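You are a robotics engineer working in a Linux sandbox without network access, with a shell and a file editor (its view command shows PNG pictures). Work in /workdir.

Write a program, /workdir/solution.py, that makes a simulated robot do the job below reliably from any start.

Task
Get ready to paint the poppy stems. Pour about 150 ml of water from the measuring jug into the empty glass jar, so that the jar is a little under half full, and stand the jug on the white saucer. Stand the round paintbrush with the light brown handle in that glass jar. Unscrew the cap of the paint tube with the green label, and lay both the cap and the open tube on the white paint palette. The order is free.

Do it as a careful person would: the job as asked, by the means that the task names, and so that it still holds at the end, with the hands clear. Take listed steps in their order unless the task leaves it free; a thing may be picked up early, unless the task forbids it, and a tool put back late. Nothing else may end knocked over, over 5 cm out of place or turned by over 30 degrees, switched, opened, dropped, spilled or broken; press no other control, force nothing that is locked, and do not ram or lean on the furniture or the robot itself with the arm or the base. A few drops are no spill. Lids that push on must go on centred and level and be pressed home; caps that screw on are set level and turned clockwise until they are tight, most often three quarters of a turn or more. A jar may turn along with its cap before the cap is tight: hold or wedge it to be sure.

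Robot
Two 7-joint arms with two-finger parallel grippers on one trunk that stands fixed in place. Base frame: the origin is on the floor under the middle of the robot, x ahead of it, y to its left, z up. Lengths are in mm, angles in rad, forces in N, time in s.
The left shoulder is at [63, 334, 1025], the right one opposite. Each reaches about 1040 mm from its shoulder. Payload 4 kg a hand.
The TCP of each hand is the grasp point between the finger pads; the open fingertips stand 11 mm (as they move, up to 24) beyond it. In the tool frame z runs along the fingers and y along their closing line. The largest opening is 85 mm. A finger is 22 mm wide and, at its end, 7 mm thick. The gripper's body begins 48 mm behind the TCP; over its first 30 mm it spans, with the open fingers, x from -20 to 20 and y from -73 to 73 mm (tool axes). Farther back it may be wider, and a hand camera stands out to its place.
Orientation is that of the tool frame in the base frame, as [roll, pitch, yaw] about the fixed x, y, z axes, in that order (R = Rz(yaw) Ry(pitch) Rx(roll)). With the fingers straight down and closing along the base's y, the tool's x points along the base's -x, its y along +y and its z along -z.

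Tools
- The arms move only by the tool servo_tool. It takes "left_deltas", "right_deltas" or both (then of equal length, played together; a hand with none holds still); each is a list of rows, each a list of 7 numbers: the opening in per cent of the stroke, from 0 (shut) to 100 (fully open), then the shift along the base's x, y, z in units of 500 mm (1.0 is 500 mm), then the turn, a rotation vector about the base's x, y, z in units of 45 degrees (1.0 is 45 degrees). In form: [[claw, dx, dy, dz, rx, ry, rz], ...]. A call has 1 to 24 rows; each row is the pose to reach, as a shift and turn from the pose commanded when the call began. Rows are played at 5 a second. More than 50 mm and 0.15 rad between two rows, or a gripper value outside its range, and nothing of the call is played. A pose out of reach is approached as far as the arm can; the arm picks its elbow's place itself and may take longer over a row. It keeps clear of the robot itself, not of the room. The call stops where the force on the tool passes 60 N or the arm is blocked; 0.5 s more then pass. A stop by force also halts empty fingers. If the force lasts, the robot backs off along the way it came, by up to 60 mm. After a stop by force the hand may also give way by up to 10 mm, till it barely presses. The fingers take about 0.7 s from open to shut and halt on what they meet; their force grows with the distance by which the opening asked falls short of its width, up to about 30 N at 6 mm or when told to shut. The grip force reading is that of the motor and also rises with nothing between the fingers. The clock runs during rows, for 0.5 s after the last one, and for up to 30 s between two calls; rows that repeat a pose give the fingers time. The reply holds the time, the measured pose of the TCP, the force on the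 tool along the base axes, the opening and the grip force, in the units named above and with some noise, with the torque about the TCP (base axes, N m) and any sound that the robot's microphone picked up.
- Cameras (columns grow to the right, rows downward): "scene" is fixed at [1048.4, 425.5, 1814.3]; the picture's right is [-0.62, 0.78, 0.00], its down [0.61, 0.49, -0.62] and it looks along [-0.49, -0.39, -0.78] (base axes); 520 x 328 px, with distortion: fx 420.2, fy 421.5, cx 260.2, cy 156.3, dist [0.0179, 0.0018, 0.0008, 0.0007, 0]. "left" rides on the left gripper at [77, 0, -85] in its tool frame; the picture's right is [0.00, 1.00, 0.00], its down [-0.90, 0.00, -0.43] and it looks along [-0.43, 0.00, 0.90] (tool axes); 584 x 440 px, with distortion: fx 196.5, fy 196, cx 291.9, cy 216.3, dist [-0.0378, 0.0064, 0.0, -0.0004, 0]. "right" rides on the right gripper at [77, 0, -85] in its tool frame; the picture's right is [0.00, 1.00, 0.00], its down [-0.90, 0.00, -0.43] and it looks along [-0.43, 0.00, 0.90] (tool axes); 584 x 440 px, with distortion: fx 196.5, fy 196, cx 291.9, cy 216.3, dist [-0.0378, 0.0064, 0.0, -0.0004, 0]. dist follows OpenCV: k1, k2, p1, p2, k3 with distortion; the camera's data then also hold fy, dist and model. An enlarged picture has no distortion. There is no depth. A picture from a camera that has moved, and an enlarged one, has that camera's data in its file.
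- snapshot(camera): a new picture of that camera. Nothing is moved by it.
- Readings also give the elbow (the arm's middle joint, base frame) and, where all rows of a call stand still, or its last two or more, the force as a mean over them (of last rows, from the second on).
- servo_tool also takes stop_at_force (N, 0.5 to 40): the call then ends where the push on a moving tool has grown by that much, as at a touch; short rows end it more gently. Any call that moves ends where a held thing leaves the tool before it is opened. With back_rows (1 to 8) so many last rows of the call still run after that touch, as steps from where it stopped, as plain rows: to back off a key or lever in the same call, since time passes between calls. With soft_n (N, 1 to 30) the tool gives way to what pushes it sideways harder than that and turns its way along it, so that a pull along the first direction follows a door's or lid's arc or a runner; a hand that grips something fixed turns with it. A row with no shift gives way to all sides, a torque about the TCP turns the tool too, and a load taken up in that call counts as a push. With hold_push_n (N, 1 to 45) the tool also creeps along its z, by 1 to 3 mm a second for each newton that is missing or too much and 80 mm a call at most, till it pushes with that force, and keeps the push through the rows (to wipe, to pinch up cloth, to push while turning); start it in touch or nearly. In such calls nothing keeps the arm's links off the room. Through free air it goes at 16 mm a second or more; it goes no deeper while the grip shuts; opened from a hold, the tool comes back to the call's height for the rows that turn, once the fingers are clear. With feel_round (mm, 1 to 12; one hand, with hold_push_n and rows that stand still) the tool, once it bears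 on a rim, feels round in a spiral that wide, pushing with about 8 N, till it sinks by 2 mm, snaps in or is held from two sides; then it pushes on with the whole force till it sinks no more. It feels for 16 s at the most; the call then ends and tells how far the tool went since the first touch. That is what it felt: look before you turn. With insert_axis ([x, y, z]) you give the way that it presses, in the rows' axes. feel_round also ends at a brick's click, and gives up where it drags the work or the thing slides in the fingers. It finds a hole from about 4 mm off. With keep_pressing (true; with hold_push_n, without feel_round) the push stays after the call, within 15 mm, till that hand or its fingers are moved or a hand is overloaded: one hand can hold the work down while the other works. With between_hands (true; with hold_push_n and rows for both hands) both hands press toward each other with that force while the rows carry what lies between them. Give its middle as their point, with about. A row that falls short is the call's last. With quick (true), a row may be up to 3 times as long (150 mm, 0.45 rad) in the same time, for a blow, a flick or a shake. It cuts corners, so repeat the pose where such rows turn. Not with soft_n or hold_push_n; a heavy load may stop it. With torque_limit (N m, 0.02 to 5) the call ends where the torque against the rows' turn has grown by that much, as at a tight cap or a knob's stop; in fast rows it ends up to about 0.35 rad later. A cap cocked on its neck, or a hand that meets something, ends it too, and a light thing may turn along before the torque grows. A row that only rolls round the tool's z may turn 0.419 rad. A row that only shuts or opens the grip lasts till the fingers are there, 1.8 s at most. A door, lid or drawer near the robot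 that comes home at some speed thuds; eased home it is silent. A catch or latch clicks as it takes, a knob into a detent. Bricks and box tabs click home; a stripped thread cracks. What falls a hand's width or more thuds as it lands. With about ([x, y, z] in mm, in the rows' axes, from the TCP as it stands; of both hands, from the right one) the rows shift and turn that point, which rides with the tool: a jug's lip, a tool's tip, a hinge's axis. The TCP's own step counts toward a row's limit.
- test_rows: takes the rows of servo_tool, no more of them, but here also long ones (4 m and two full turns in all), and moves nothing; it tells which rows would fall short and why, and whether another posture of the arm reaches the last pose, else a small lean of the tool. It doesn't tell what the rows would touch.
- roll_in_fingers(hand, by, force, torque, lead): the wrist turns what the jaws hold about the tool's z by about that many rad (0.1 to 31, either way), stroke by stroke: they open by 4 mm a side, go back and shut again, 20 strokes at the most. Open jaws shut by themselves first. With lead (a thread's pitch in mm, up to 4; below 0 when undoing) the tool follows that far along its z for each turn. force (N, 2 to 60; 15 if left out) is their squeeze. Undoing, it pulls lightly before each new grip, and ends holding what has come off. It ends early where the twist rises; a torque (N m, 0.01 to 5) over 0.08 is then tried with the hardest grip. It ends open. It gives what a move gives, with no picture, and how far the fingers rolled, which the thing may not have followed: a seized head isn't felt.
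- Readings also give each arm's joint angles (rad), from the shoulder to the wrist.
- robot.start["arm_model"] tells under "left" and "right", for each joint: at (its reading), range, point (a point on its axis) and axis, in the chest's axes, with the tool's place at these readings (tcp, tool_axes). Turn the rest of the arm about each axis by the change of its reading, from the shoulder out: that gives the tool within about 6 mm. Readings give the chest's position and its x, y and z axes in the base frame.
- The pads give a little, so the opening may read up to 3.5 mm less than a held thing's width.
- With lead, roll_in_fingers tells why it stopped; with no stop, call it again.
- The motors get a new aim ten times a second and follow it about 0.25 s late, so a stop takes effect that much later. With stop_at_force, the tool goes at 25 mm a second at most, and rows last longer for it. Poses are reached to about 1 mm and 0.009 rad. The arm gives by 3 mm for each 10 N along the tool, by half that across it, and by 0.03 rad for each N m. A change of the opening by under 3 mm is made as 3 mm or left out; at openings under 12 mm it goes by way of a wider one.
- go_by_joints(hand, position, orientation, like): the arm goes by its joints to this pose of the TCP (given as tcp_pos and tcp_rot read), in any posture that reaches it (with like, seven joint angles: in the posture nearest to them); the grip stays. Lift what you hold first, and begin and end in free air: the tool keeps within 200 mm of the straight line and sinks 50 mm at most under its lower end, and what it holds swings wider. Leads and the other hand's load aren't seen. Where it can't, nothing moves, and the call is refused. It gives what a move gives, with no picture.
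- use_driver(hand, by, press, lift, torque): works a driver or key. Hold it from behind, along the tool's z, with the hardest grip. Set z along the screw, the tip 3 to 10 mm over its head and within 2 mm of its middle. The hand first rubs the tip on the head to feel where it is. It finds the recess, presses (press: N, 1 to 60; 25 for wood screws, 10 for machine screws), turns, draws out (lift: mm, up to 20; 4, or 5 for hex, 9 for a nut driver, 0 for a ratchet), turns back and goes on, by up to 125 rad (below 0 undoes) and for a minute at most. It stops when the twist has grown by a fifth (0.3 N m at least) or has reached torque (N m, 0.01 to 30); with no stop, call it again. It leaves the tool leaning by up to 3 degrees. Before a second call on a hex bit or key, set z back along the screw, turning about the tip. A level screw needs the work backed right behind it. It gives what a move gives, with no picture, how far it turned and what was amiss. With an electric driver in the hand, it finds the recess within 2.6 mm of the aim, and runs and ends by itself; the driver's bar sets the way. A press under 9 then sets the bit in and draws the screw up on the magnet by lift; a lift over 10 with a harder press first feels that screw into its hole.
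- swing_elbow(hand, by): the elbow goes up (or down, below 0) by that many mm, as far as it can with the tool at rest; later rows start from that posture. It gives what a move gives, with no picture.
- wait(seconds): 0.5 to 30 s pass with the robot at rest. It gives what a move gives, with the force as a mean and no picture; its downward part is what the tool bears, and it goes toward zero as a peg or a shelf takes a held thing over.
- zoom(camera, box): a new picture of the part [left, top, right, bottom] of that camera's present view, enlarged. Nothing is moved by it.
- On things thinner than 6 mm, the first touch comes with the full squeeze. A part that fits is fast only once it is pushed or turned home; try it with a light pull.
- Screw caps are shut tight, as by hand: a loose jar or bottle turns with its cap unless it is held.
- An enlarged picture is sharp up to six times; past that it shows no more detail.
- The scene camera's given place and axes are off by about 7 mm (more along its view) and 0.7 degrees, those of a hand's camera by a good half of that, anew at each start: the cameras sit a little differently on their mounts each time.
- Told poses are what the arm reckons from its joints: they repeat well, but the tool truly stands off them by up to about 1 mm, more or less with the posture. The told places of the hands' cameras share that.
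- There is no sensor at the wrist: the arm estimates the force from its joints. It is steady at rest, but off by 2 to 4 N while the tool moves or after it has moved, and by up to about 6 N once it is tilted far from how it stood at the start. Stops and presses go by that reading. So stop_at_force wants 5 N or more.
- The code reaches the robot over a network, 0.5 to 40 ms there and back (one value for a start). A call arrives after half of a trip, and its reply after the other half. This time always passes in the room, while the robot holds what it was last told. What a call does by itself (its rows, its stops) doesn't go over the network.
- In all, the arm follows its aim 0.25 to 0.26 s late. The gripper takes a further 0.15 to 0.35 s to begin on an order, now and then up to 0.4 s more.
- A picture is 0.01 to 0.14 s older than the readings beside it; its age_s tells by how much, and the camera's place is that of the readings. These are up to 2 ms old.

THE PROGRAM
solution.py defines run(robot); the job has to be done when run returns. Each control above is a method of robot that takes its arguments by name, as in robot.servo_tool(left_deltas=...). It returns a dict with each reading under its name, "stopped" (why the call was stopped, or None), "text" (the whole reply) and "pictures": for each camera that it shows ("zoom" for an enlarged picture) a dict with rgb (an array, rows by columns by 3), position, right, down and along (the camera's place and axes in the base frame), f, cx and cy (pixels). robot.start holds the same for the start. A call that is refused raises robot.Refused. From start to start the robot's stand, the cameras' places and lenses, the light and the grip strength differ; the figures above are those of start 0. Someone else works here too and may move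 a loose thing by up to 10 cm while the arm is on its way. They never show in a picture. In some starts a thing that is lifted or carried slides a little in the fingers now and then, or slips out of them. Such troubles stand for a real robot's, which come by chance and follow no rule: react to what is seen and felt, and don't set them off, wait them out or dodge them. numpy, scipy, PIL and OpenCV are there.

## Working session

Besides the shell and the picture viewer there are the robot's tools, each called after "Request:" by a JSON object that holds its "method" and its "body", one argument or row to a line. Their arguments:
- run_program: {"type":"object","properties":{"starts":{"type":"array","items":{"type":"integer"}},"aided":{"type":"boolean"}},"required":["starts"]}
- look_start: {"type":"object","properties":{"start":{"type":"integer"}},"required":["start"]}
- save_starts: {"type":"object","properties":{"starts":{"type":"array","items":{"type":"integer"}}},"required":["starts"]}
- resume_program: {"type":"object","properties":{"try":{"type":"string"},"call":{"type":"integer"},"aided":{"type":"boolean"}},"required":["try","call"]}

Start 0 reads:
t: 0.0
left_tcp_pos: [362.0, 102.0, 1187.5]
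left_tcp_rot: [3.142, 0.0, 3.141]
left_force: [0.0, 0.0, 0.0]
left_torque: [0.0, 0.0, 0.0]
left_finger_gap: 85.0
left_finger_force: 0.1
left_joint angles: [0.59, 0.168, -0.068, 1.22, 0.012, 1.754, 2.487]
left_elbow: [121.0, 296.0, 1439.9]
right_tcp_pos: [366.5, -279.2, 1165.1]
right_tcp_rot: [-3.138, 0.002, 3.136]
right_force: [0.0, 0.0, 0.0]
right_torque: [0.0, 0.0, 0.0]
right_finger_gap: 85.0
right_finger_force: 0.0
right_joint angles: [1.948, -0.4, 1.234, 1.511, 0.387, 1.756, 2.471]
right_elbow: [127.1, -474.0, 1415.0]
chest position: [-0.0, 0.1, 1024.7]
chest axes: [[1.0, -0.0002, 0.0], [0.0002, 1.0, 0.0], [0.0, 0.0, 1.0]]
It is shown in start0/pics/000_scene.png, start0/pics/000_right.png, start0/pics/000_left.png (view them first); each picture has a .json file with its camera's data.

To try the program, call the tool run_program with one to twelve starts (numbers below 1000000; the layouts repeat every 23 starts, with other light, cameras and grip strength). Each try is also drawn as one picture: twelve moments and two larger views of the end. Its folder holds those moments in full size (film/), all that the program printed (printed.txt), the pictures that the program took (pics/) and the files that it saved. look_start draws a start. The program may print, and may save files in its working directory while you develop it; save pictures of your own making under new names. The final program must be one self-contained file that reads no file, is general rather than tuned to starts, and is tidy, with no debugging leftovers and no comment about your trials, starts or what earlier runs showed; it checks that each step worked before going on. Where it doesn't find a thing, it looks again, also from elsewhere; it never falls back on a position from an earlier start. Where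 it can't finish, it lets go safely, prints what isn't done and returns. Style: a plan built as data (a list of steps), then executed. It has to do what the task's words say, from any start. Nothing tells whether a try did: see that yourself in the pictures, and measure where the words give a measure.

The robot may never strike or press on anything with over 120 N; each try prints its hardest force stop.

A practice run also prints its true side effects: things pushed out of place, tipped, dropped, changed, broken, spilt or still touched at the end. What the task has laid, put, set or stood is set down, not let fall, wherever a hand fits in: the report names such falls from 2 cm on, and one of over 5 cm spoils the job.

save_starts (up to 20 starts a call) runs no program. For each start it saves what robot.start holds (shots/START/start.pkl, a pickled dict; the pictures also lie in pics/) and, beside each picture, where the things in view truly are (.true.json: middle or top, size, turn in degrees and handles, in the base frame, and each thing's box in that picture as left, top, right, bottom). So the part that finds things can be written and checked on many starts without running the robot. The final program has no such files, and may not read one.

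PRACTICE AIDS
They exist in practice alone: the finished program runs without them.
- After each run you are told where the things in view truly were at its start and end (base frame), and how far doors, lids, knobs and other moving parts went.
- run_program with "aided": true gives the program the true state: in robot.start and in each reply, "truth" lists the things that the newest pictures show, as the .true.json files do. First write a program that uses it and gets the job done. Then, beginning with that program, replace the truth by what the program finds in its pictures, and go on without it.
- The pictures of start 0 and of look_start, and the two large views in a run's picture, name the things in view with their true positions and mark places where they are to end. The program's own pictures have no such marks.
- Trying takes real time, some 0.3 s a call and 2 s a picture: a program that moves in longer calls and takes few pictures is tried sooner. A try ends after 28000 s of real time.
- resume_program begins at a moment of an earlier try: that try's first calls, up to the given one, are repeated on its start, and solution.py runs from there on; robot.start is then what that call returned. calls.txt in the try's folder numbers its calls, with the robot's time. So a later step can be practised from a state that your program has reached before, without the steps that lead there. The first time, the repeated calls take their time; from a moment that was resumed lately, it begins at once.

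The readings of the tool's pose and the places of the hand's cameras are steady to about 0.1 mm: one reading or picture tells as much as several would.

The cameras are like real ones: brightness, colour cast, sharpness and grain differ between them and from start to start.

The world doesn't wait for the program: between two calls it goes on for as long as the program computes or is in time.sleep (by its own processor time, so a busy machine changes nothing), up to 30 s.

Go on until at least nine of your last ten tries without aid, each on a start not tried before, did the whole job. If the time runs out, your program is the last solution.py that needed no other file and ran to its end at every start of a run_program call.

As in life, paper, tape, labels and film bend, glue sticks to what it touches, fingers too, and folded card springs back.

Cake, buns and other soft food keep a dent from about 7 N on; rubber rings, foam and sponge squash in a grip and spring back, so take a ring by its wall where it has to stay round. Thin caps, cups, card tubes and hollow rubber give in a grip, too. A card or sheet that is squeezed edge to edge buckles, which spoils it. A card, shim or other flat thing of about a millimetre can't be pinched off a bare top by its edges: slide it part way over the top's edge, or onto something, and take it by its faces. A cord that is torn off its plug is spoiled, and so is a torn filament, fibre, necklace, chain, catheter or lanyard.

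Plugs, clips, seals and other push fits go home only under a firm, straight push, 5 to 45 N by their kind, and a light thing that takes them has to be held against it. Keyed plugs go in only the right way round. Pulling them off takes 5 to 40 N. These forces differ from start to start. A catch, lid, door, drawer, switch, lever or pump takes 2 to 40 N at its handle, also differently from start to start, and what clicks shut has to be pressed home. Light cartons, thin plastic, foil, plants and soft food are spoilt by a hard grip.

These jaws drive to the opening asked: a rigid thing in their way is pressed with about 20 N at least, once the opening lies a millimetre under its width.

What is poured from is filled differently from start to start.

```bash
cd /workdir && ls -laR . | head -50 && cat start0/pics/*.json && nproc && free -g && python3 -c "import cv2, scipy, numpy; print(cv2.__version__, scipy.__version__, numpy.__version__)"
```

```text
.:
total 16
drwxr-xr-x  4 agent agent 4096 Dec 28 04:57 .
drwxr-xr-x 22 root  root  4096 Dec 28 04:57 ..
drwxr-xr-x  2 agent agent 4096 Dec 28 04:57 pics
drwxr-xr-x  3 agent agent 4096 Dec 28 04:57 start0

./pics:
total 8
drwxr-xr-x 2 agent agent 4096 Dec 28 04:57 .
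drwxr-xr-x 4 agent agent 4096 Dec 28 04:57 ..

./start0:
total 12
drwxr-xr-x 3 agent agent 4096 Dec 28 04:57 .
drwxr-xr-x 4 agent agent 4096 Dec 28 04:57 ..
drwxr-xr-x 2 agent agent 4096 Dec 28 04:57 pics

./start0/pics:
total 948
drwxr-xr-x 2 agent agent   4096 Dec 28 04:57 .
drwxr-xr-x 3 agent agent   4096 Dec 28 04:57 ..
-rw-r--r-- 1 agent agent    270 Jan  1  1970 000_left.json
-rw-r--r-- 1 agent agent 361137 Jan  1  1970 000_left.png
-rw-r--r-- 1 agent agent    270 Jan  1  1970 000_right.json
-rw-r--r-- 1 agent agent 332135 Jan  1  1970 000_right.png
-rw-r--r-- 1 agent agent    271 Jan  1  1970 000_scene.json
-rw-r--r-- 1 agent agent 249359 Jan  1  1970 000_scene.png
{"position": [284.8, 101.3, 1272.6], "right": [-0.0009, 1.0, -0.0002], "down": [0.9034, 0.0009, 0.4287], "along": [0.4287, 0.0002, -0.9034], "f": 196.5, "cx": 291.9, "cy": 216.3, "fy": 196.0, "dist": [-0.0378, 0.0064, 0.0, -0.0004, 0], "model": "radial", "age_s": 0.042}{"position": [289.9, -277.7, 1251.2], "right": [0.0028, 1.0, -0.005], "down": [0.9024, -0.0003, 0.4308], "along": [0.4308, -0.0057, -0.9024], "f": 196.5, "cx": 291.9, "cy": 216.3, "fy": 196.0, "dist": [-0.0378, 0.0064, 0.0, -0.0004, 0], "model": "radial", "age_s": 0.03}{"position": [1048.4, 425.5, 1814.3], "right": [-0.6218, 0.7831, 0.0], "down": [0.612, 0.4859, -0.624], "along": [-0.4887, -0.388, -0.7814], "f": 420.2, "cx": 260.2, "cy": 156.3, "fy": 421.5, "dist": [0.0179, 0.0018, 0.0008, 0.0007, 0], "model": "radial", "age_s": 0.046}2
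               total        used        free      shared  buff/cache   available
Mem:               3           0           3           0           0           3
Swap:              0           0           0
4.12.0 1.16.1 2.3.5
```

View /workdir/start0/pics/000_scene.png

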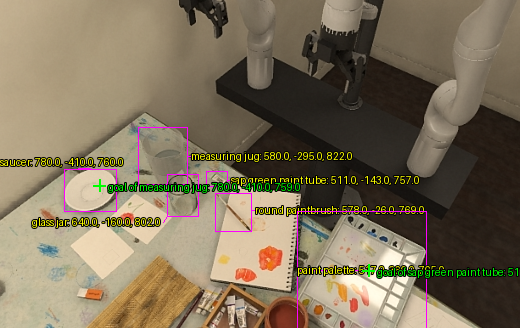

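View /workdir/start0/pics/000_left.png

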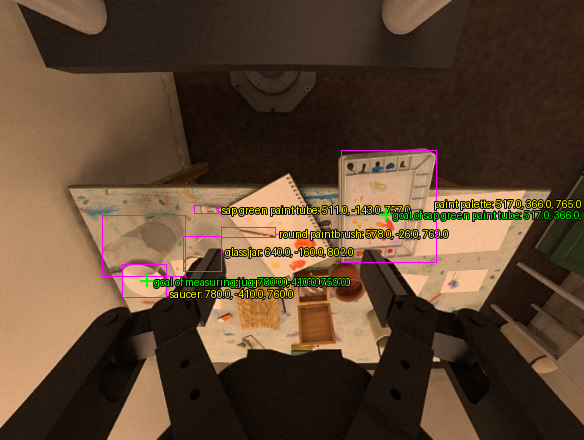

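View /workdir/start0/pics/000_right.png

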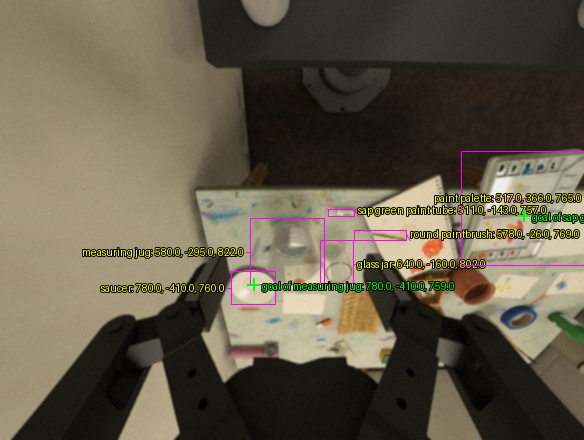

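Request:
{"method": "save_starts", "body": {
  "starts": [0,1,2,3,4,5,6,7,8,9,10,11,12,13,14,15,16,17,18,19]
}}

```text
shots/0: start.pkl, pics/000_scene.true.json, pics/000_right.true.json, pics/000_left.true.json
shots/1: start.pkl, pics/000_scene.true.json, pics/000_right.true.json, pics/000_left.true.json
shots/2: start.pkl, pics/000_scene.true.json, pics/000_right.true.json, pics/000_left.true.json
shots/3: start.pkl, pics/000_scene.true.json, pics/000_right.true.json, pics/000_left.true.json
shots/4: start.pkl, pics/000_scene.true.json, pics/000_right.true.json, pics/000_left.true.json
shots/5: start.pkl, pics/000_scene.true.json, pics/000_right.true.json, pics/000_left.true.json
shots/6: start.pkl, pics/000_scene.true.json, pics/000_right.true.json, pics/000_left.true.json
shots/7: start.pkl, pics/000_scene.true.json, pics/000_right.true.json, pics/000_left.true.json
shots/8: start.pkl, pics/000_scene.true.json, pics/000_right.true.json, pics/000_left.true.json
shots/9: start.pkl, pics/000_scene.true.json, pics/000_right.true.json, pics/000_left.true.json
shots/10: start.pkl, pics/000_scene.true.json, pics/000_right.true.json, pics/000_left.true.json
shots/11: start.pkl, pics/000_scene.true.json, pics/000_right.true.json, pics/000_left.true.json
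shots/12: start.pkl, pics/000_scene.true.json, pics/000_right.true.json, pics/000_left.true.json
shots/13: start.pkl, pics/000_scene.true.json, pics/000_right.true.json, pics/000_left.true.json
shots/14: start.pkl, pics/000_scene.true.json, pics/000_right.true.json, pics/000_left.true.json
shots/15: start.pkl, pics/000_scene.true.json, pics/000_right.true.json, pics/000_left.true.json
shots/16: start.pkl, pics/000_scene.true.json, pics/000_right.true.json, pics/000_left.true.json
shots/17: start.pkl, pics/000_scene.true.json, pics/000_right.true.json, pics/000_left.true.json
shots/18: start.pkl, pics/000_scene.true.json, pics/000_right.true.json, pics/000_left.true.json
shots/19: start.pkl, pics/000_scene.true.json, pics/000_right.true.json, pics/000_left.true.json
```

Request:
{"method": "save_starts", "body": {
  "starts": [20,21,22,23,24,25,26,27,28,29,30,31,32,33,34,35,36,37,38,39]
}}

```text
shots/20: start.pkl, pics/000_scene.true.json, pics/000_right.true.json, pics/000_left.true.json
shots/21: start.pkl, pics/000_scene.true.json, pics/000_right.true.json, pics/000_left.true.json
shots/22: start.pkl, pics/000_scene.true.json, pics/000_right.true.json, pics/000_left.true.json
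shots/23: start.pkl, pics/000_scene.true.json, pics/000_right.true.json, pics/000_left.true.json
shots/24: start.pkl, pics/000_scene.true.json, pics/000_right.true.json, pics/000_left.true.json
shots/25: start.pkl, pics/000_scene.true.json, pics/000_right.true.json, pics/000_left.true.json
shots/26: start.pkl, pics/000_scene.true.json, pics/000_right.true.json, pics/000_left.true.json
shots/27: start.pkl, pics/000_scene.true.json, pics/000_right.true.json, pics/000_left.true.json
shots/28: start.pkl, pics/000_scene.true.json, pics/000_right.true.json, pics/000_left.true.json
shots/29: start.pkl, pics/000_scene.true.json, pics/000_right.true.json, pics/000_left.true.json
shots/30: start.pkl, pics/000_scene.true.json, pics/000_right.true.json, pics/000_left.true.json
shots/31: start.pkl, pics/000_scene.true.json, pics/000_right.true.json, pics/000_left.true.json
shots/32: start.pkl, pics/000_scene.true.json, pics/000_right.true.json, pics/000_left.true.json
shots/33: start.pkl, pics/000_scene.true.json, pics/000_right.true.json, pics/000_left.true.json
shots/34: start.pkl, pics/000_scene.true.json, pics/000_right.true.json, pics/000_left.true.json
shots/35: start.pkl, pics/000_scene.true.json, pics/000_right.true.json, pics/000_left.true.json
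shots/36: start.pkl, pics/000_scene.true.json, pics/000_right.true.json, pics/000_left.true.json
shots/37: start.pkl, pics/000_scene.true.json, pics/000_right.true.json, pics/000_left.true.json
shots/38: start.pkl, pics/000_scene.true.json, pics/000_right.true.json, pics/000_left.true.json
shots/39: start.pkl, pics/000_scene.true.json, pics/000_right.true.json, pics/000_left.true.json
```

```bash
cd /workdir && cat shots/0/pics/000_scene.true.json; echo; cat shots/0/pics/000_left.true.json; echo; python3 -c "
import pickle
d=pickle.load(open('shots/0/start.pkl','rb'))
for k,v in d.items():
    if k=='pictures':
        for c,p in v.items(): print(c,{kk:(vv if kk!='rgb' else vv.shape) for kk,vv in p.items()})
    else: print(k,repr(v))
"; pip list 2>/dev/null
```

```text
{"time_s": 0.0, "things": [{"name": "measuring jug", "centre": [580.0, -295.0, 822.0], "size": [173.0, 120.0, 145.0], "yaw": -90.0, "tilt": 0, "foot_top_z": [750.0, 895.0], "handles": [[580.0, -375.0, 830.0]], "box": [138, 127, 187, 184]}, {"name": "glass jar", "centre": [640.0, -160.0, 802.0], "size": [76.0, 76.0, 105.0], "yaw": -90.0, "tilt": 0, "foot_top_z": [750.0, 855.0], "box": [167, 174, 198, 216]}, {"name": "saucer", "centre": [780.0, -410.0, 760.0], "size": [150.0, 148.0, 20.0], "yaw": -90.0, "tilt": 0, "foot_top_z": [750.0, 770.0], "box": [64, 169, 116, 211]}, {"name": "round paintbrush", "centre": [578.0, -26.0, 769.0], "size": [7.0, 7.0, 164.0], "yaw": 168.0, "tilt": 90, "foot_top_z": [766.0, 773.0], "box": [215, 193, 251, 231]}, {"name": "sap green paint tube", "centre": [511.0, -143.0, 757.0], "size": [25.0, 17.0, 77.0], "yaw": 1.0, "tilt": 87, "foot_top_z": [746.0, 767.0], "box": [206, 171, 227, 186]}, {"name": "paint palette", "centre": [517.0, 366.0, 765.0], "size": [234.0, 327.0, 13.0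], "yaw": -84.0, "tilt": 0, "foot_top_z": [759.0, 772.0], "box": [297, 211, 426, 331]}]}
{"time_s": 0.0, "things": [{"name": "measuring jug", "centre": [580.0, -295.0, 822.0], "size": [173.0, 120.0, 145.0], "yaw": -90.0, "tilt": 0, "foot_top_z": [750.0, 895.0], "handles": [[580.0, -375.0, 830.0]], "box": [102, 215, 185, 276]}, {"name": "glass jar", "centre": [640.0, -160.0, 802.0], "size": [76.0, 76.0, 105.0], "yaw": -90.0, "tilt": 0, "foot_top_z": [750.0, 855.0], "box": [183, 236, 221, 271]}, {"name": "saucer", "centre": [780.0, -410.0, 760.0], "size": [150.0, 148.0, 20.0], "yaw": -90.0, "tilt": 0, "foot_top_z": [750.0, 770.0], "box": [122, 264, 166, 297]}, {"name": "round paintbrush", "centre": [578.0, -26.0, 769.0], "size": [7.0, 7.0, 164.0], "yaw": 168.0, "tilt": 90, "foot_top_z": [766.0, 773.0], "box": [221, 227, 275, 237]}, {"name": "sap green paint tube", "centre": [511.0, -143.0, 757.0], "size": [25.0, 17.0, 77.0], "yaw": 1.0, "tilt": 87, "foot_top_z": [746.0, 767.0], "box": [194, 205, 218, 213]}, {"name": "paint palette", "centre": [517.0, 366.0, 765.0], "size": [234.0, 327.0, 13.0], "yaw": -84.0, "tilt": 0, "foot_top_z": [759.0, 772.0], "box": [341, 150, 436, 262]}]}
stopped None
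text 't: 0.0\nleft_tcp_pos: [362.0, 102.0, 1187.5]\nleft_tcp_rot: [3.142, 0.0, 3.141]\nleft_force: [0.0, 0.0, 0.0]\nleft_torque: [0.0, 0.0, 0.0]\nleft_finger_gap: 85.0\nleft_finger_force: 0.1\nleft_joint angles: [0.59, 0.168, -0.068, 1.22, 0.012, 1.754, 2.487]\nleft_elbow: [121.0, 296.0, 1439.9]\nright_tcp_pos: [366.5, -279.2, 1165.1]\nright_tcp_rot: [-3.138, 0.002, 3.136]\nright_force: [0.0, 0.0, 0.0]\nright_torque: [0.0, 0.0, 0.0]\nright_finger_gap: 85.0\nright_finger_force: 0.0\nright_joint angles: [1.948, -0.4, 1.234, 1.511, 0.387, 1.756, 2.471]\nright_elbow: [127.1, -474.0, 1415.0]\nchest position: [-0.0, 0.1, 1024.7]\nchest axes: [[1.0, -0.0002, 0.0], [0.0002, 1.0, 0.0], [0.0, 0.0, 1.0]]'
t 0.0
left_tcp_pos [362.0, 102.0, 1187.5]
left_tcp_rot [3.142, 0.0, 3.141]
left_force [0.0, 0.0, 0.0]
left_torque [0.0, 0.0, 0.0]
left_finger_gap 85.0
left_finger_force 0.1
left_joint angles [0.59, 0.168, -0.068, 1.22, 0.012, 1.754, 2.487]
left_elbow [121.0, 296.0, 1439.9]
right_tcp_pos [366.5, -279.2, 1165.1]
right_tcp_rot [-3.138, 0.002, 3.136]
right_force [0.0, 0.0, 0.0]
right_torque [0.0, 0.0, 0.0]
right_finger_gap 85.0
right_finger_force 0.0
right_joint angles [1.948, -0.4, 1.234, 1.511, 0.387, 1.756, 2.471]
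right_elbow [127.1, -474.0, 1415.0]
chest position [-0.0, 0.1, 1024.7]
chest axes [[1.0, -0.0002, 0.0], [0.0002, 1.0, 0.0], [0.0, 0.0, 1.0]]
scene {'position': array([1048.4,  425.5, 1814.3]), 'right': array([-0.6218,  0.7831,  0.    ]), 'down': array([ 0.612 ,  0.4859, -0.624 ]), 'along': array([-0.4887, -0.388 , -0.7814]), 'f': 420.2, 'cx': 260.2, 'cy': 156.3, 'fy': 421.5, 'dist': array([0.0179, 0.0018, 0.0008, 0.0007, 0.    ]), 'model': 'radial', 'age_s': 0.046, 'rgb': (328, 520, 3)}
right {'position': array([ 289.9, -277.7, 1251.2]), 'right': array([ 0.0028,  1.    , -0.005 ]), 'down': array([ 9.024e-01, -3.000e-04,  4.308e-01]), 'along': array([ 0.4308, -0.0057, -0.9024]), 'f': 196.5, 'cx': 291.9, 'cy': 216.3, 'fy': 196.0, 'dist': array([-0.0378,  0.0064,  0.    , -0.0004,  0.    ]), 'model': 'radial', 'age_s': 0.03, 'rgb': (440, 584, 3)}
left {'position': array([ 284.8,  101.3, 1272.6]), 'right': array([-9.e-04,  1.e+00, -2.e-04]), 'down': array([9.034e-01, 9.000e-04, 4.287e-01]), 'along': array([ 4.287e-01,  2.000e-04, -9.034e-01]), 'f': 196.5, 'cx': 291.9, 'cy': 216.3, 'fy': 196.0, 'dist': array([-0.0378,  0.0064,  0.    , -0.0004,  0.    ]), 'model': 'radial', 'age_s': 0.042, 'rgb': (440, 584, 3)}
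arm_model {'left': {'at': [0.59027, 0.1679, -0.06754, 1.22086, 0.01152, 1.75388, 2.48762], 'range': [[-3.05433, 3.05433], [-2.19911, 2.19911], [-3.05433, 3.05433], [0.03491, 2.53073], [-3.05433, 3.05433], [-2.04204, 2.04204], [-3.05433, 3.05433]], 'point': [[60.0, 330.0, -128.4], [63.0, 334.5, 0.0], [95.7, 320.2, 207.4], [121.1, 295.6, 414.9], [279.8, 165.7, 452.8], [362.3, 102.2, 472.0], [362.1, 102.1, 304.6]], 'axis': [[0.0, 0.0, -1.0], [0.5565, 0.8308, 0.0], [0.1388, -0.093, 0.9859], [0.6105, 0.7919, -0.0113], [0.7801, -0.5988, 0.1815], [0.6089, 0.7933, 0.0], [-0.0005, 0.0004, -1.0]], 'slides': [False, False, False, False, False, False, False], 'tcp': [362.0, 102.2, 162.5], 'tool_axes': [[-1.0, 0.0006, 0.0005], [0.0006, 1.0, 0.0004], [-0.0005, 0.0004, -1.0]]}, 'right': {'at': [1.94831, -0.40003, 1.23377, 1.51111, 0.38764, 1.75632, 2.47086], 'range': [[-3.05433, 3.05433], [-2.19911, 2.19911], [-3.05433, 3.05433], [0.03491, 2.53073], [-3.05433, 3.05433], [-2.04204, 2.04204], [-3.05433, 3.05433]], 'point': [[60.0, -330.0, -128.4], [65.0, -328.0, 0.0], [101.1, -401.8, 193.8], [127.3, -473.6, 389.9], [284.3, -342.4, 430.5], [366.0, -277.9, 449.9], [366.2, -278.4, 282.4]], 'axis': [[0.0, 0.0, 1.0], [-0.9296, -0.3686, 0.0], [-0.1436, 0.362, -0.9211], [-0.6278, 0.6861, 0.3675], [-0.7722, -0.6083, -0.1835], [-0.6182, 0.786, -0.0043], [-0.0018, 0.0041, 1.0]], 'slides': [False, False, False, False, False, False, False], 'tcp': [366.4, -279.0, 140.4], 'tool_axes': [[-1.0, 0.0043, -0.0018], [0.0043, 1.0, -0.0041], [0.0018, -0.0041, -1.0]]}}
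```

```bash
cd /workdir && mkdir -p v && python3 -c "
import pickle,numpy as np,cv2
for k in range(2):
    ims=[]
    for s in range(12*k,12*k+12):
        d=pickle.load(open(f'shots/{s}/start.pkl','rb'))
        im=d['pictures']['scene']['rgb'][:,:,::-1].copy()
        cv2.putText(im,str(s),(5,20),0,0.7,(0,255,0),2)
        ims.append(im)
    cv2.imwrite(f'v/scene{k}.png',np.vstack([np.hstack(ims[i*3:i*3+3]) for i in range(4)]))
"
```

```text
(no output)
```

```bash
cd /workdir && python3 -c "
import json,pickle
for s in range(40):
    th={}
    for c in ['scene','left','right']:
        for t in json.load(open(f'shots/{s}/pics/000_{c}.true.json'))['things']:
            if 'size' in t: th.setdefault(t['name'],t)
            else: th.setdefault(t['name']+'?',t)
    d=pickle.load(open(f'shots/{s}/start.pkl','rb'))
    print(s, d['left_tcp_pos'], d['right_tcp_pos'], d['chest position'], d['pictures']['scene']['position'], d['pictures']['left']['f'],d['pictures']['right']['f'])
    for n,t in th.items():
        if 'size' in t: print('    ',n,t['centre'],t['size'],t['yaw'],t['tilt'],t['foot_top_z'],t.get('handles',''))
        else: print('    ',t)
" > truth.txt; head -175 truth.txt; python3 -c "
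import pkgutil
print([m.name for m in pkgutil.iter_modules() if 'site-packages' in str(m.module_finder) or 'dist-packages' in str(m.module_finder)])"; which gcc g++ cc; python3 --version
```

```text
0 [362.0, 102.0, 1187.5] [366.5, -279.2, 1165.1] [-0.0, 0.1, 1024.7] [1048.4  425.5 1814.3] 196.5 196.5
     measuring jug [580.0, -295.0, 822.0] [173.0, 120.0, 145.0] -90.0 0 [750.0, 895.0] [[580.0, -375.0, 830.0]]
     glass jar [640.0, -160.0, 802.0] [76.0, 76.0, 105.0] -90.0 0 [750.0, 855.0] 
     saucer [780.0, -410.0, 760.0] [150.0, 148.0, 20.0] -90.0 0 [750.0, 770.0] 
     round paintbrush [578.0, -26.0, 769.0] [7.0, 7.0, 164.0] 168.0 90 [766.0, 773.0] 
     sap green paint tube [511.0, -143.0, 757.0] [25.0, 17.0, 77.0] 1.0 87 [746.0, 767.0] 
     paint palette [517.0, 366.0, 765.0] [234.0, 327.0, 13.0] -84.0 0 [759.0, 772.0] 
1 [457.9, 41.8, 1154.8] [347.6, -301.2, 1191.7] [-0.1, -0.0, 1024.9] [ 977.9  557.9 1707.4] 196.5 196.5
     measuring jug [530.0, -345.0, 822.0] [173.0, 120.0, 145.0] -90.0 0 [750.0, 895.0] [[530.0, -425.0, 830.0]]
     glass jar [590.0, -210.0, 802.0] [76.0, 76.0, 105.0] -90.0 0 [750.0, 855.0] 
     saucer [730.0, -460.0, 760.0] [150.0, 148.0, 20.0] -90.0 0 [750.0, 770.0] 
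     round paintbrush [528.0, -76.0, 769.0] [7.0, 7.0, 164.0] 168.0 90 [766.0, 773.0] 
     sap green paint tube [461.0, -193.0, 757.0] [25.0, 17.0, 77.0] 1.0 87 [746.0, 767.0] 
     paint palette [467.0, 316.0, 765.0] [234.0, 327.0, 13.0] -84.0 0 [759.0, 772.0] 
     {'name': 'poppy page', 'centre': [539.0, 19.0, 765.0], 'handles': [[499.0, -115.0, 766.0]], 'moves': 'turns', 'axis': [-0.87, -0.49, 0.0], 'pivot': [484.0, 117.0, 761.0], 'now': -0.0, 'shut_open': [0.0, 160.0], 'box': [184, 190, 296, 300]}
     sketchbook [533.0, 30.0, 761.0] [223.0, 298.0, 23.0] -61.0 0 [750.0, 773.0] 
     tube cap [460.0, -154.0, 759.0] [12.0, 13.0, 10.0] 1.0 87 [752.0, 766.0] 
2 [444.0, 118.5, 1108.9] [415.6, -350.1, 1158.9] [-0.0, -0.0, 1024.7] [1317.5 -386.  1532.1] 196.5 196.5
     measuring jug [530.0, -295.0, 822.0] [173.0, 120.0, 145.0] -90.0 0 [750.0, 895.0] [[530.0, -375.0, 830.0]]
     glass jar [590.0, -160.0, 802.0] [76.0, 76.0, 105.0] -90.0 0 [750.0, 855.0] 
     saucer [730.0, -410.0, 760.0] [150.0, 148.0, 20.0] -90.0 0 [750.0, 770.0] 
     round paintbrush [528.0, -26.0, 769.0] [7.0, 7.0, 164.0] 168.0 90 [766.0, 773.0] 
     sap green paint tube [461.0, -143.0, 757.0] [25.0, 17.0, 77.0] 1.0 87 [746.0, 767.0] 
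     paint palette [467.0, 366.0, 765.0] [234.0, 327.0, 13.0] -84.0 0 [759.0, 772.0] 
     {'name': 'poppy page', 'centre': [539.0, 69.0, 765.0], 'handles': [[499.0, -65.0, 766.0]], 'moves': 'turns', 'axis': [-0.87, -0.49, 0.0], 'pivot': [484.0, 167.0, 761.0], 'now': -0.0, 'shut_open': [0.0, 160.0], 'box': [241, 126, 352, 196]}
     sketchbook [533.0, 80.0, 761.0] [223.0, 298.0, 23.0] -61.0 0 [750.0, 773.0] 
     tube cap [460.0, -104.0, 759.0] [12.0, 13.0, 10.0] 1.0 87 [752.0, 766.0] 
     palette lid [466.0, 362.0, 754.0] [247.0, 340.0, 9.0] -84.0 0 [750.0, 759.0] 
     terracotta water pot [695.0, 280.0, 795.0] [102.0, 99.0, 89.0] -90.0 0 [750.0, 839.0] 
     violet paint tube [712.0, 175.0, 760.0] [22.0, 15.0, 77.0] 6.0 87 [750.0, 769.0] 
3 [441.1, 129.0, 1127.4] [441.1, -318.1, 1110.9] [-0.0, 0.1, 1024.5] [1363.8  -74.4 1657.1] 196.5 196.5
     measuring jug [580.0, -295.0, 822.0] [173.0, 120.0, 145.0] -90.0 0 [750.0, 895.0] [[580.0, -375.0, 830.0]]
     glass jar [640.0, -160.0, 802.0] [76.0, 76.0, 105.0] -90.0 0 [750.0, 855.0] 
     saucer [780.0, -410.0, 760.0] [150.0, 148.0, 20.0] -90.0 0 [750.0, 770.0] 
     round paintbrush [578.0, -26.0, 769.0] [7.0, 7.0, 164.0] 168.0 90 [766.0, 773.0] 
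     sap green paint tube [511.0, -143.0, 757.0] [25.0, 17.0, 77.0] 1.0 87 [746.0, 767.0] 
     paint palette [517.0, 366.0, 765.0] [234.0, 327.0, 13.0] -84.0 0 [759.0, 772.0] 
     {'name': 'poppy page', 'centre': [589.0, 69.0, 765.0], 'handles': [[549.0, -65.0, 766.0]], 'moves': 'turns', 'axis': [-0.87, -0.49, 0.0], 'pivot': [534.0, 167.0, 761.0], 'now': -0.0, 'shut_open': [0.0, 160.0], 'box': [253, 145, 382, 250]}
     sketchbook [583.0, 80.0, 761.0] [223.0, 298.0, 23.0] -61.0 0 [750.0, 773.0] 
     tube cap [510.0, -104.0, 759.0] [12.0, 13.0, 10.0] 1.0 87 [752.0, 766.0] 
     palette lid [516.0, 362.0, 754.0] [247.0, 340.0, 9.0] -84.0 0 [750.0, 759.0] 
4 [458.9, 33.3, 1156.4] [447.9, -308.1, 1105.0] [-0.0, -0.0, 1024.8] [1138.4  501.7 1627.4] 196.5 196.5
     measuring jug [530.0, -345.0, 822.0] [173.0, 120.0, 145.0] -90.0 0 [750.0, 895.0] [[530.0, -425.0, 830.0]]
     glass jar [590.0, -210.0, 802.0] [76.0, 76.0, 105.0] -90.0 0 [750.0, 855.0] 
     saucer [730.0, -460.0, 760.0] [150.0, 148.0, 20.0] -90.0 0 [750.0, 770.0] 
     round paintbrush [528.0, -76.0, 769.0] [7.0, 7.0, 164.0] 168.0 90 [766.0, 773.0] 
     sap green paint tube [461.0, -193.0, 757.0] [25.0, 17.0, 77.0] 1.0 87 [746.0, 767.0] 
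     paint palette [467.0, 316.0, 765.0] [234.0, 327.0, 13.0] -84.0 0 [759.0, 772.0] 
     tube cap [460.0, -154.0, 759.0] [12.0, 13.0, 10.0] 1.0 87 [752.0, 766.0] 
     {'name': 'poppy page', 'centre': [539.0, 19.0, 765.0], 'handles': [[499.0, -115.0, 766.0]], 'moves': 'turns', 'axis': [-0.87, -0.49, 0.0], 'pivot': [484.0, 117.0, 761.0], 'now': -0.0, 'shut_open': [0.0, 160.0], 'box': [203, 184, 303, 279]}
     sketchbook [533.0, 30.0, 761.0] [223.0, 298.0, 23.0] -61.0 0 [750.0, 773.0] 
     poppy study card [700.0, -280.0, 750.0] [148.0, 105.0, 1.0] -86.0 0 [750.0, 751.0] 
5 [372.0, 55.8, 1175.2] [437.4, -323.3, 1093.1] [-0.2, -0.1, 1024.9] [ 936.5  606.9 1733.3] 196.5 196.5
     measuring jug [530.0, -295.0, 822.0] [173.0, 120.0, 145.0] -90.0 0 [750.0, 895.0] [[530.0, -375.0, 830.0]]
     glass jar [590.0, -160.0, 802.0] [76.0, 76.0, 105.0] -90.0 0 [750.0, 855.0] 
     saucer [730.0, -410.0, 760.0] [150.0, 148.0, 20.0] -90.0 0 [750.0, 770.0] 
     round paintbrush [528.0, -26.0, 769.0] [7.0, 7.0, 164.0] 168.0 90 [766.0, 773.0] 
     sap green paint tube [461.0, -143.0, 757.0] [25.0, 17.0, 77.0] 1.0 87 [746.0, 767.0] 
     paint palette [467.0, 366.0, 765.0] [234.0, 327.0, 13.0] -84.0 0 [759.0, 772.0] 
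     tube cap [460.0, -104.0, 759.0] [12.0, 13.0, 10.0] 1.0 87 [752.0, 766.0] 
     poppy study card [700.0, -230.0, 750.0] [148.0, 105.0, 1.0] -86.0 0 [750.0, 751.0] 
     {'name': 'poppy page', 'centre': [539.0, 69.0, 765.0], 'handles': [[499.0, -65.0, 766.0]], 'moves': 'turns', 'axis': [-0.87, -0.49, 0.0], 'pivot': [484.0, 167.0, 761.0], 'now': -0.0, 'shut_open': [0.0, 160.0], 'box': [187, 167, 306, 285]}
     sketchbook [533.0, 80.0, 761.0] [223.0, 298.0, 23.0] -61.0 0 [750.0, 773.0] 
6 [359.7, 110.0, 1149.6] [367.3, -277.4, 1193.3] [-0.0, 0.1, 1024.9] [ 799.9  787.6 1644.1] 196.5 196.5
     measuring jug [580.0, -295.0, 822.0] [173.0, 120.0, 145.0] -90.0 0 [750.0, 895.0] [[580.0, -375.0, 830.0]]
     glass jar [640.0, -160.0, 802.0] [76.0, 76.0, 105.0] -90.0 0 [750.0, 855.0] 
     saucer [780.0, -410.0, 760.0] [150.0, 148.0, 20.0] -90.0 0 [750.0, 770.0] 
     round paintbrush [578.0, -26.0, 769.0] [7.0, 7.0, 164.0] 168.0 90 [766.0, 773.0] 
     sap green paint tube [511.0, -143.0, 757.0] [25.0, 17.0, 77.0] 1.0 87 [746.0, 767.0] 
     paint palette [517.0, 366.0, 765.0] [234.0, 327.0, 13.0] -84.0 0 [759.0, 772.0] 
     {'name': 'poppy page', 'centre': [589.0, 69.0, 765.0], 'handles': [[549.0, -65.0, 766.0]], 'moves': 'turns', 'axis': [-0.87, -0.49, 0.0], 'pivot': [534.0, 167.0, 761.0], 'now': -0.0, 'shut_open': [0.0, 160.0], 'box': [176, 170, 285, 258]}
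7 [541.3, 46.2, 1106.6] [348.8, -299.1, 1174.8] [-0.1, -0.1, 1024.9] [1282.4 -313.6 1645.6] 196.5 196.5
     measuring jug [530.0, -345.0, 822.0] [173.0, 120.0, 145.0] -90.0 0 [750.0, 895.0] [[530.0, -425.0, 830.0]]
     glass jar [590.0, -210.0, 802.0] [76.0, 76.0, 105.0] -90.0 0 [750.0, 855.0] 
     saucer [730.0, -460.0, 760.0] [150.0, 148.0, 20.0] -90.0 0 [750.0, 770.0] 
     round paintbrush [528.0, -76.0, 769.0] [7.0, 7.0, 164.0] 168.0 90 [766.0, 773.0] 
     sap green paint tube [461.0, -193.0, 757.0] [25.0, 17.0, 77.0] 1.0 87 [746.0, 767.0] 
     paint palette [467.0, 316.0, 765.0] [234.0, 327.0, 13.0] -84.0 0 [759.0, 772.0] 
     {'name': 'poppy page', 'centre': [539.0, 19.0, 765.0], 'handles': [[499.0, -115.0, 766.0]], 'moves': 'turns', 'axis': [-0.87, -0.49, 0.0], 'pivot': [484.0, 117.0, 761.0], 'now': -0.0, 'shut_open': [0.0, 160.0], 'box': [249, 122, 367, 209]}
     sketchbook [533.0, 30.0, 761.0] [223.0, 298.0, 23.0] -61.0 0 [750.0, 773.0] 
     violet paint tube [712.0, 125.0, 760.0] [22.0, 15.0, 77.0] 6.0 87 [750.0, 769.0] 
     {'name': 'brass hook', 'centre': [873.0, 122.0, 899.0], 'handles': [[875.0, 122.0, 899.0]], 'moves': 'turns', 'axis': [0.37, 0.04, 0.93], 'pivot': [871.0, 137.0, 899.0], 'now': 80.0, 'shut_open': [0.0, 80.0], 'box': [398, 217, 410, 222]}
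     terracotta water pot [695.0, 230.0, 795.0] [102.0, 99.0, 89.0] -90.0 0 [750.0, 839.0] 
     mauve paint tube [748.0, 105.0, 767.0] [21.0, 14.0, 77.0] -51.0 100 [751.0, 784.0] 
     orange paint tube [737.0, 55.0, 754.0] [16.0, 11.0, 75.0] -82.0 87 [747.0, 761.0] 
     cobalt blue paint tube [739.0, 128.0, 765.0] [25.0, 17.0, 77.0] -41.0 96 [753.0, 777.0] 
     lemon yellow paint tube [752.0, 44.0, 757.0] [20.0, 13.0, 77.0] -80.0 89 [745.0, 768.0] 
     tube cap [460.0, -154.0, 759.0] [12.0, 13.0, 10.0] 1.0 87 [752.0, 766.0] 
8 [441.6, 126.8, 1091.5] [370.9, -272.7, 1175.8] [0.0, -0.0, 1024.9] [1236.8   76.3 1740.3] 196.5 196.5
     measuring jug [530.0, -295.0, 822.0] [173.0, 120.0, 145.0] -90.0 0 [750.0, 895.0] [[530.0, -375.0, 830.0]]
     glass jar [590.0, -160.0, 802.0] [76.0, 76.0, 105.0] -90.0 0 [750.0, 855.0] 
     saucer [730.0, -410.0, 760.0] [150.0, 148.0, 20.0] -90.0 0 [750.0, 770.0] 
     round paintbrush [528.0, -26.0, 769.0] [7.0, 7.0, 164.0] 168.0 90 [766.0, 773.0] 
     sap green paint tube [461.0, -143.0, 757.0] [25.0, 17.0, 77.0] 1.0 87 [746.0, 767.0] 
     paint palette [467.0, 366.0, 765.0] [234.0, 327.0, 13.0] -84.0 0 [759.0, 772.0] 
     {'name': 'poppy page', 'centre': [539.0, 69.0, 765.0], 'handles': [[499.0, -65.0, 766.0]], 'moves': 'turns', 'axis': [-0.87, -0.49, 0.0], 'pivot': [484.0, 167.0, 761.0], 'now': -0.0, 'shut_open': [0.0, 160.0], 'box': [249, 168, 369, 280]}
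     sketchbook [533.0, 80.0, 761.0] [223.0, 298.0, 23.0] -61.0 0 [750.0, 773.0] 
     tube cap [460.0, -104.0, 759.0] [12.0, 13.0, 10.0] 1.0 87 [752.0, 766.0] 
     palette lid [466.0, 362.0, 754.0] [247.0, 340.0, 9.0] -84.0 0 [750.0, 759.0] 
     terracotta water pot [695.0, 280.0, 795.0] [102.0, 99.0, 89.0] -90.0 0 [750.0, 839.0] 
     violet paint tube [712.0, 175.0, 760.0] [22.0, 15.0, 77.0] 6.0 87 [750.0, 769.0] 
     cobalt blue paint tube [739.0, 178.0, 765.0] [25.0, 17.0, 77.0] -41.0 96 [753.0, 777.0] 
     mauve paint tube [748.0, 155.0, 767.0] [21.0, 14.0, 77.0] -51.0 100 [751.0, 784.0] 
     orange paint tube [737.0, 105.0, 754.0] [16.0, 11.0, 75.0] -82.0 87 [747.0, 761.0] 
9 [439.0, 137.6, 1131.3] [383.7, -254.0, 1148.3] [0.0, -0.1, 1024.8] [ 904.9  942.8 1966.5] 196.5 196.5
     measuring jug [580.0, -295.0, 822.0] [173.0, 120.0, 145.0] -90.0 0 [750.0, 895.0] [[580.0, -375.0, 830.0]]
     glass jar [640.0, -160.0, 802.0] [76.0, 76.0, 105.0] -90.0 0 [750.0, 855.0] 
     saucer [780.0, -410.0, 760.0] [150.0, 148.0, 20.0] -90.0 0 [750.0, 770.0] 
     round paintbrush [578.0, -26.0, 769.0] [7.0, 7.0, 164.0] 168.0 90 [766.0, 773.0] 
     sap green paint tube [511.0, -143.0, 757.0] [25.0, 17.0, 77.0] 1.0 87 [746.0, 767.0] 
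     paint palette [517.0, 366.0, 765.0] [234.0, 327.0, 13.0] -84.0 0 [759.0, 772.0] 
     {'name': 'poppy page', 'centre': [589.0, 69.0, 765.0], 'handles': [[549.0, -65.0, 766.0]], 'moves': 'turns', 'axis': [-0.87, -0.49, 0.0], 'pivot': [534.0, 167.0, 761.0], 'now': -0.0, 'shut_open': [0.0, 160.0], 'box': [187, 162, 292, 251]}
     sketchbook [583.0, 80.0, 761.0] [223.0, 298.0, 23.0] -61.0 0 [750.0, 773.0] 
     tube cap [510.0, -104.0, 759.0] [12.0, 13.0, 10.0] 1.0 87 [752.0, 766.0] 
     palette lid [516.0, 362.0, 754.0] [247.0, 340.0, 9.0] -84.0 0 [750.0, 759.0] 
10 [450.2, 92.8, 1128.6] [404.4, -362.9, 1163.0] [-0.1, 0.1, 1024.9] [1198.8  312.6 1694.6] 196.5 196.5
     measuring jug [530.0, -345.0, 822.0] [173.0, 120.0, 145.0] -90.0 0 [750.0, 895.0] [[530.0, -425.0, 830.0]]
     glass jar [590.0, -210.0, 802.0] [76.0, 76.0, 105.0] -90.0 0 [750.0, 855.0] 
     saucer [730.0, -460.0, 760.0] [150.0, 148.0, 20.0] -90.0 0 [750.0, 770.0] 
     round paintbrush [528.0, -76.0, 769.0] [7.0, 7.0, 164.0] 168.0 90 [766.0, 773.0] 
     sap green paint tube [461.0, -193.0, 757.0] [25.0, 17.0, 77.0] 1.0 87 [746.0, 767.0] 
     paint palette [467.0, 316.0, 765.0] [234.0, 327.0, 13.0] -84.0 0 [759.0, 772.0] 
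     {'name': 'poppy page', 'centre': [539.0, 19.0, 765.0], 'handles': [[499.0, -115.0, 766.0]], 'moves': 'turns', 'axis': [-0.87, -0.49, 0.0], 'pivot': [484.0, 117.0, 761.0], 'now': -0.0, 'shut_open': [0.0, 160.0], 'box': [241, 199, 328, 293]}
     sketchbook [533.0, 30.0, 761.0] [223.0, 298.0, 23.0] -61.0 0 [750.0, 773.0] 
     palette lid [466.0, 312.0, 754.0] [247.0, 340.0, 9.0] -84.0 0 [750.0, 759.0] 
     terracotta water pot [695.0, 230.0, 795.0] [102.0, 99.0, 89.0] -90.0 0 [750.0, 839.0] 
     tube cap [460.0, -154.0, 759.0] [12.0, 13.0, 10.0] 1.0 87 [752.0, 766.0] 
11 [372.0, 55.1, 1148.1] [419.4, -346.2, 1145.9] [0.0, 0.1, 1024.9] [1140.1  172.9 1808.4] 196.5 196.5
     measuring jug [530.0, -295.0, 822.0] [173.0, 120.0, 145.0] -90.0 0 [750.0, 895.0] [[530.0, -375.0, 830.0]]
     glass jar [590.0, -160.0, 802.0] [76.0, 76.0, 105.0] -90.0 0 [750.0, 855.0] 
     saucer [730.0, -410.0, 760.0] [150.0, 148.0, 20.0] -90.0 0 [750.0, 770.0] 
     round paintbrush [528.0, -26.0, 769.0] [7.0, 7.0, 164.0] 168.0 90 [766.0, 773.0] 
     sap green paint tube [461.0, -143.0, 757.0] [25.0, 17.0, 77.0] 1.0 87 [746.0, 767.0] 
     paint palette [467.0, 366.0, 765.0] [234.0, 327.0, 13.0] -84.0 0 [759.0, 772.0] 
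     {'name': 'poppy page', 'centre': [539.0, 69.0, 765.0], 'handles': [[499.0, -65.0, 766.0]], 'moves': 'turns', 'axis': [-0.87, -0.49, 0.0], 'pivot': [484.0, 167.0, 761.0], 'now': -0.0, 'shut_open': [0.0, 160.0], 'box': [246, 172, 352, 284]}
     sketchbook [533.0, 80.0, 761.0] [223.0, 298.0, 23.0] -61.0 0 [750.0, 773.0] 
     tube cap [460.0, -104.0, 759.0] [12.0, 13.0, 10.0] 1.0 87 [752.0, 766.0] 
12 [459.6, 16.6, 1155.0] [455.0, -440.0, 1133.6] [-0.2, 0.0, 1024.9] [1011.2 -483.  1795.8] 196.5 196.5
     measuring jug [530.0, -345.0, 822.0] [173.0, 120.0, 145.0] -90.0 0 [750.0, 895.0] [[530.0, -425.0, 830.0]]
     glass jar [590.0, -210.0, 802.0] [76.0, 76.0, 105.0] -90.0 0 [750.0, 855.0] 
     saucer [730.0, -460.0, 760.0] [150.0, 148.0, 20.0] -90.0 0 [750.0, 770.0] 
     round paintbrush [528.0, -76.0, 769.0] [7.0, 7.0, 164.0] 168.0 90 [766.0, 773.0] 
     sap green paint tube [461.0, -193.0, 757.0] [25.0, 17.0, 77.0] 1.0 87 [746.0, 767.0] 
     paint palette [467.0, 316.0, 765.0] [234.0, 327.0, 13.0] -84.0 0 [759.0, 772.0] 
     {'name': 'poppy page', 'centre': [539.0, 19.0, 765.0], 'handles': [[499.0, -115.0, 766.0]], 'moves': 'turns', 'axis': [-0.87, -0.49, 0.0], 'pivot': [484.0, 117.0, 761.0], 'now': -0.0, 'shut_open': [0.0, 160.0], 'box': [257, 118, 342, 184]}
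     sketchbook [533.0, 30.0, 761.0] [223.0, 298.0, 23.0] -61.0 0 [750.0, 773.0] 
     tube cap [460.0, -154.0, 759.0] [12.0, 13.0, 10.0] 1.0 87 [752.0, 766.0] 
13 [442.8, 124.3, 1110.3] [379.3, -260.5, 1143.0] [0.1, 0.0, 1024.7] [ 740.9  611.8 1810.2] 196.5 196.5
     measuring jug [530.0, -295.0, 822.0] [173.0, 120.0, 145.0] -90.0 0 [750.0, 895.0] [[530.0, -375.0, 830.0]]
     glass jar [590.0, -160.0, 802.0] [76.0, 76.0, 105.0] -90.0 0 [750.0, 855.0] 
     saucer [730.0, -410.0, 760.0] [150.0, 148.0, 20.0] -90.0 0 [750.0, 770.0] 
     round paintbrush [528.0, -26.0, 769.0] [7.0, 7.0, 164.0] 168.0 90 [766.0, 773.0] 
     sap green paint tube [461.0, -143.0, 757.0] [25.0, 17.0, 77.0] 1.0 87 [746.0, 767.0] 
     paint palette [467.0, 366.0, 765.0] [234.0, 327.0, 13.0] -84.0 0 [759.0, 772.0] 
     {'name': 'poppy page', 'centre': [539.0, 69.0, 765.0], 'handles': [[499.0, -65.0, 766.0]], 'moves': 'turns', 'axis': [-0.87, -0.49, 0.0], 'pivot': [484.0, 167.0, 761.0], 'now': -0.0, 'shut_open': [0.0, 160.0], 'box': [180, 157, 291, 262]}
     sketchbook [533.0, 80.0, 761.0] [223.0, 298.0, 23.0] -61.0 0 [750.0, 773.0] 
     tube cap [460.0, -104.0, 759.0] [12.0, 13.0, 10.0] 1.0 87 [752.0, 766.0] 
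     palette lid [466.0, 362.0, 754.0] [247.0, 340.0, 9.0] -84.0 0 [750.0, 759.0] 
     terracotta water pot [695.0, 280.0, 795.0] [102.0, 99.0, 89.0] -90.0 0 [750.0, 839.0] 
     violet paint tube [712.0, 175.0, 760.0] [22.0, 15.0, 77.0] 6.0 87 [750.0, 769.0] 
14 [539.8, 62.9, 1066.0] [411.2, -356.6, 1150.0] [0.1, 0.0, 1024.8] [1182.7  483.8 1597.3] 196.5 196.5
     measuring jug [530.0, -345.0, 822.0] [173.0, 120.0, 145.0] -90.0 0 [750.0, 895.0] [[530.0, -425.0, 830.0]]
     glass jar [590.0, -210.0, 802.0] [76.0, 76.0, 105.0] -90.0 0 [750.0, 855.0] 
     saucer [730.0, -460.0, 760.0] [150.0, 148.0, 20.0] -90.0 0 [750.0, 770.0] 
     round paintbrush [528.0, -76.0, 769.0] [7.0, 7.0, 164.0] 168.0 90 [766.0, 773.0] 
     sap green paint tube [461.0, -193.0, 757.0] [25.0, 17.0, 77.0] 1.0 87 [746.0, 767.0] 
     paint palette [467.0, 316.0, 765.0] [234.0, 327.0, 13.0] -84.0 0 [759.0, 772.0] 
     {'name': 'poppy page', 'centre': [539.0, 19.0, 765.0], 'handles': [[499.0, -115.0, 766.0]], 'moves': 'turns', 'axis': [-0.87, -0.49, 0.0], 'pivot': [484.0, 117.0, 761.0], 'now': -0.0, 'shut_open': [0.0, 160.0], 'box': [220, 198, 314, 291]}
     sketchbook [533.0, 30.0, 761.0] [223.0, 298.0, 23.0] -61.0 0 [750.0, 773.0] 
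     violet paint tube [712.0, 125.0, 760.0] [22.0, 15.0, 77.0] 6.0 87 [750.0, 769.0] 
     terracotta water pot [695.0, 230.0, 795.0] [102.0, 99.0, 89.0] -90.0 0 [750.0, 839.0] 
     cobalt blue paint tube [739.0, 128.0, 765.0] [25.0, 17.0, 77.0] -41.0 96 [753.0, 777.0] 
     mauve paint tube [748.0, 105.0, 767.0] [21.0, 14.0, 77.0] -51.0 100 [751.0, 784.0] 
     orange paint tube [737.0, 55.0, 754.0] [16.0, 11.0, 75.0] -82.0 87 [747.0, 761.0] 
     tube cap [754.0, 83.0, 760.0] [11.0, 12.0, 10.0] 97.0 86 [754.0, 767.0] 
['OpenGL', 'PIL', 'absl', 'etils', 'fsspec', 'glfw', 'importlib_resources', 'mujoco', 'numpy', 'scipy', 'typing_extensions', 'zipp']
Python 3.13.15which: no gcc in (/usr/local/sbin:/usr/local/bin:/usr/sbin:/usr/bin:/sbin:/bin)
which: no g++ in (/usr/local/sbin:/usr/local/bin:/usr/sbin:/usr/bin:/sbin:/bin)
which: no cc in (/usr/local/sbin:/usr/local/bin:/usr/sbin:/usr/bin:/sbin:/bin)
```

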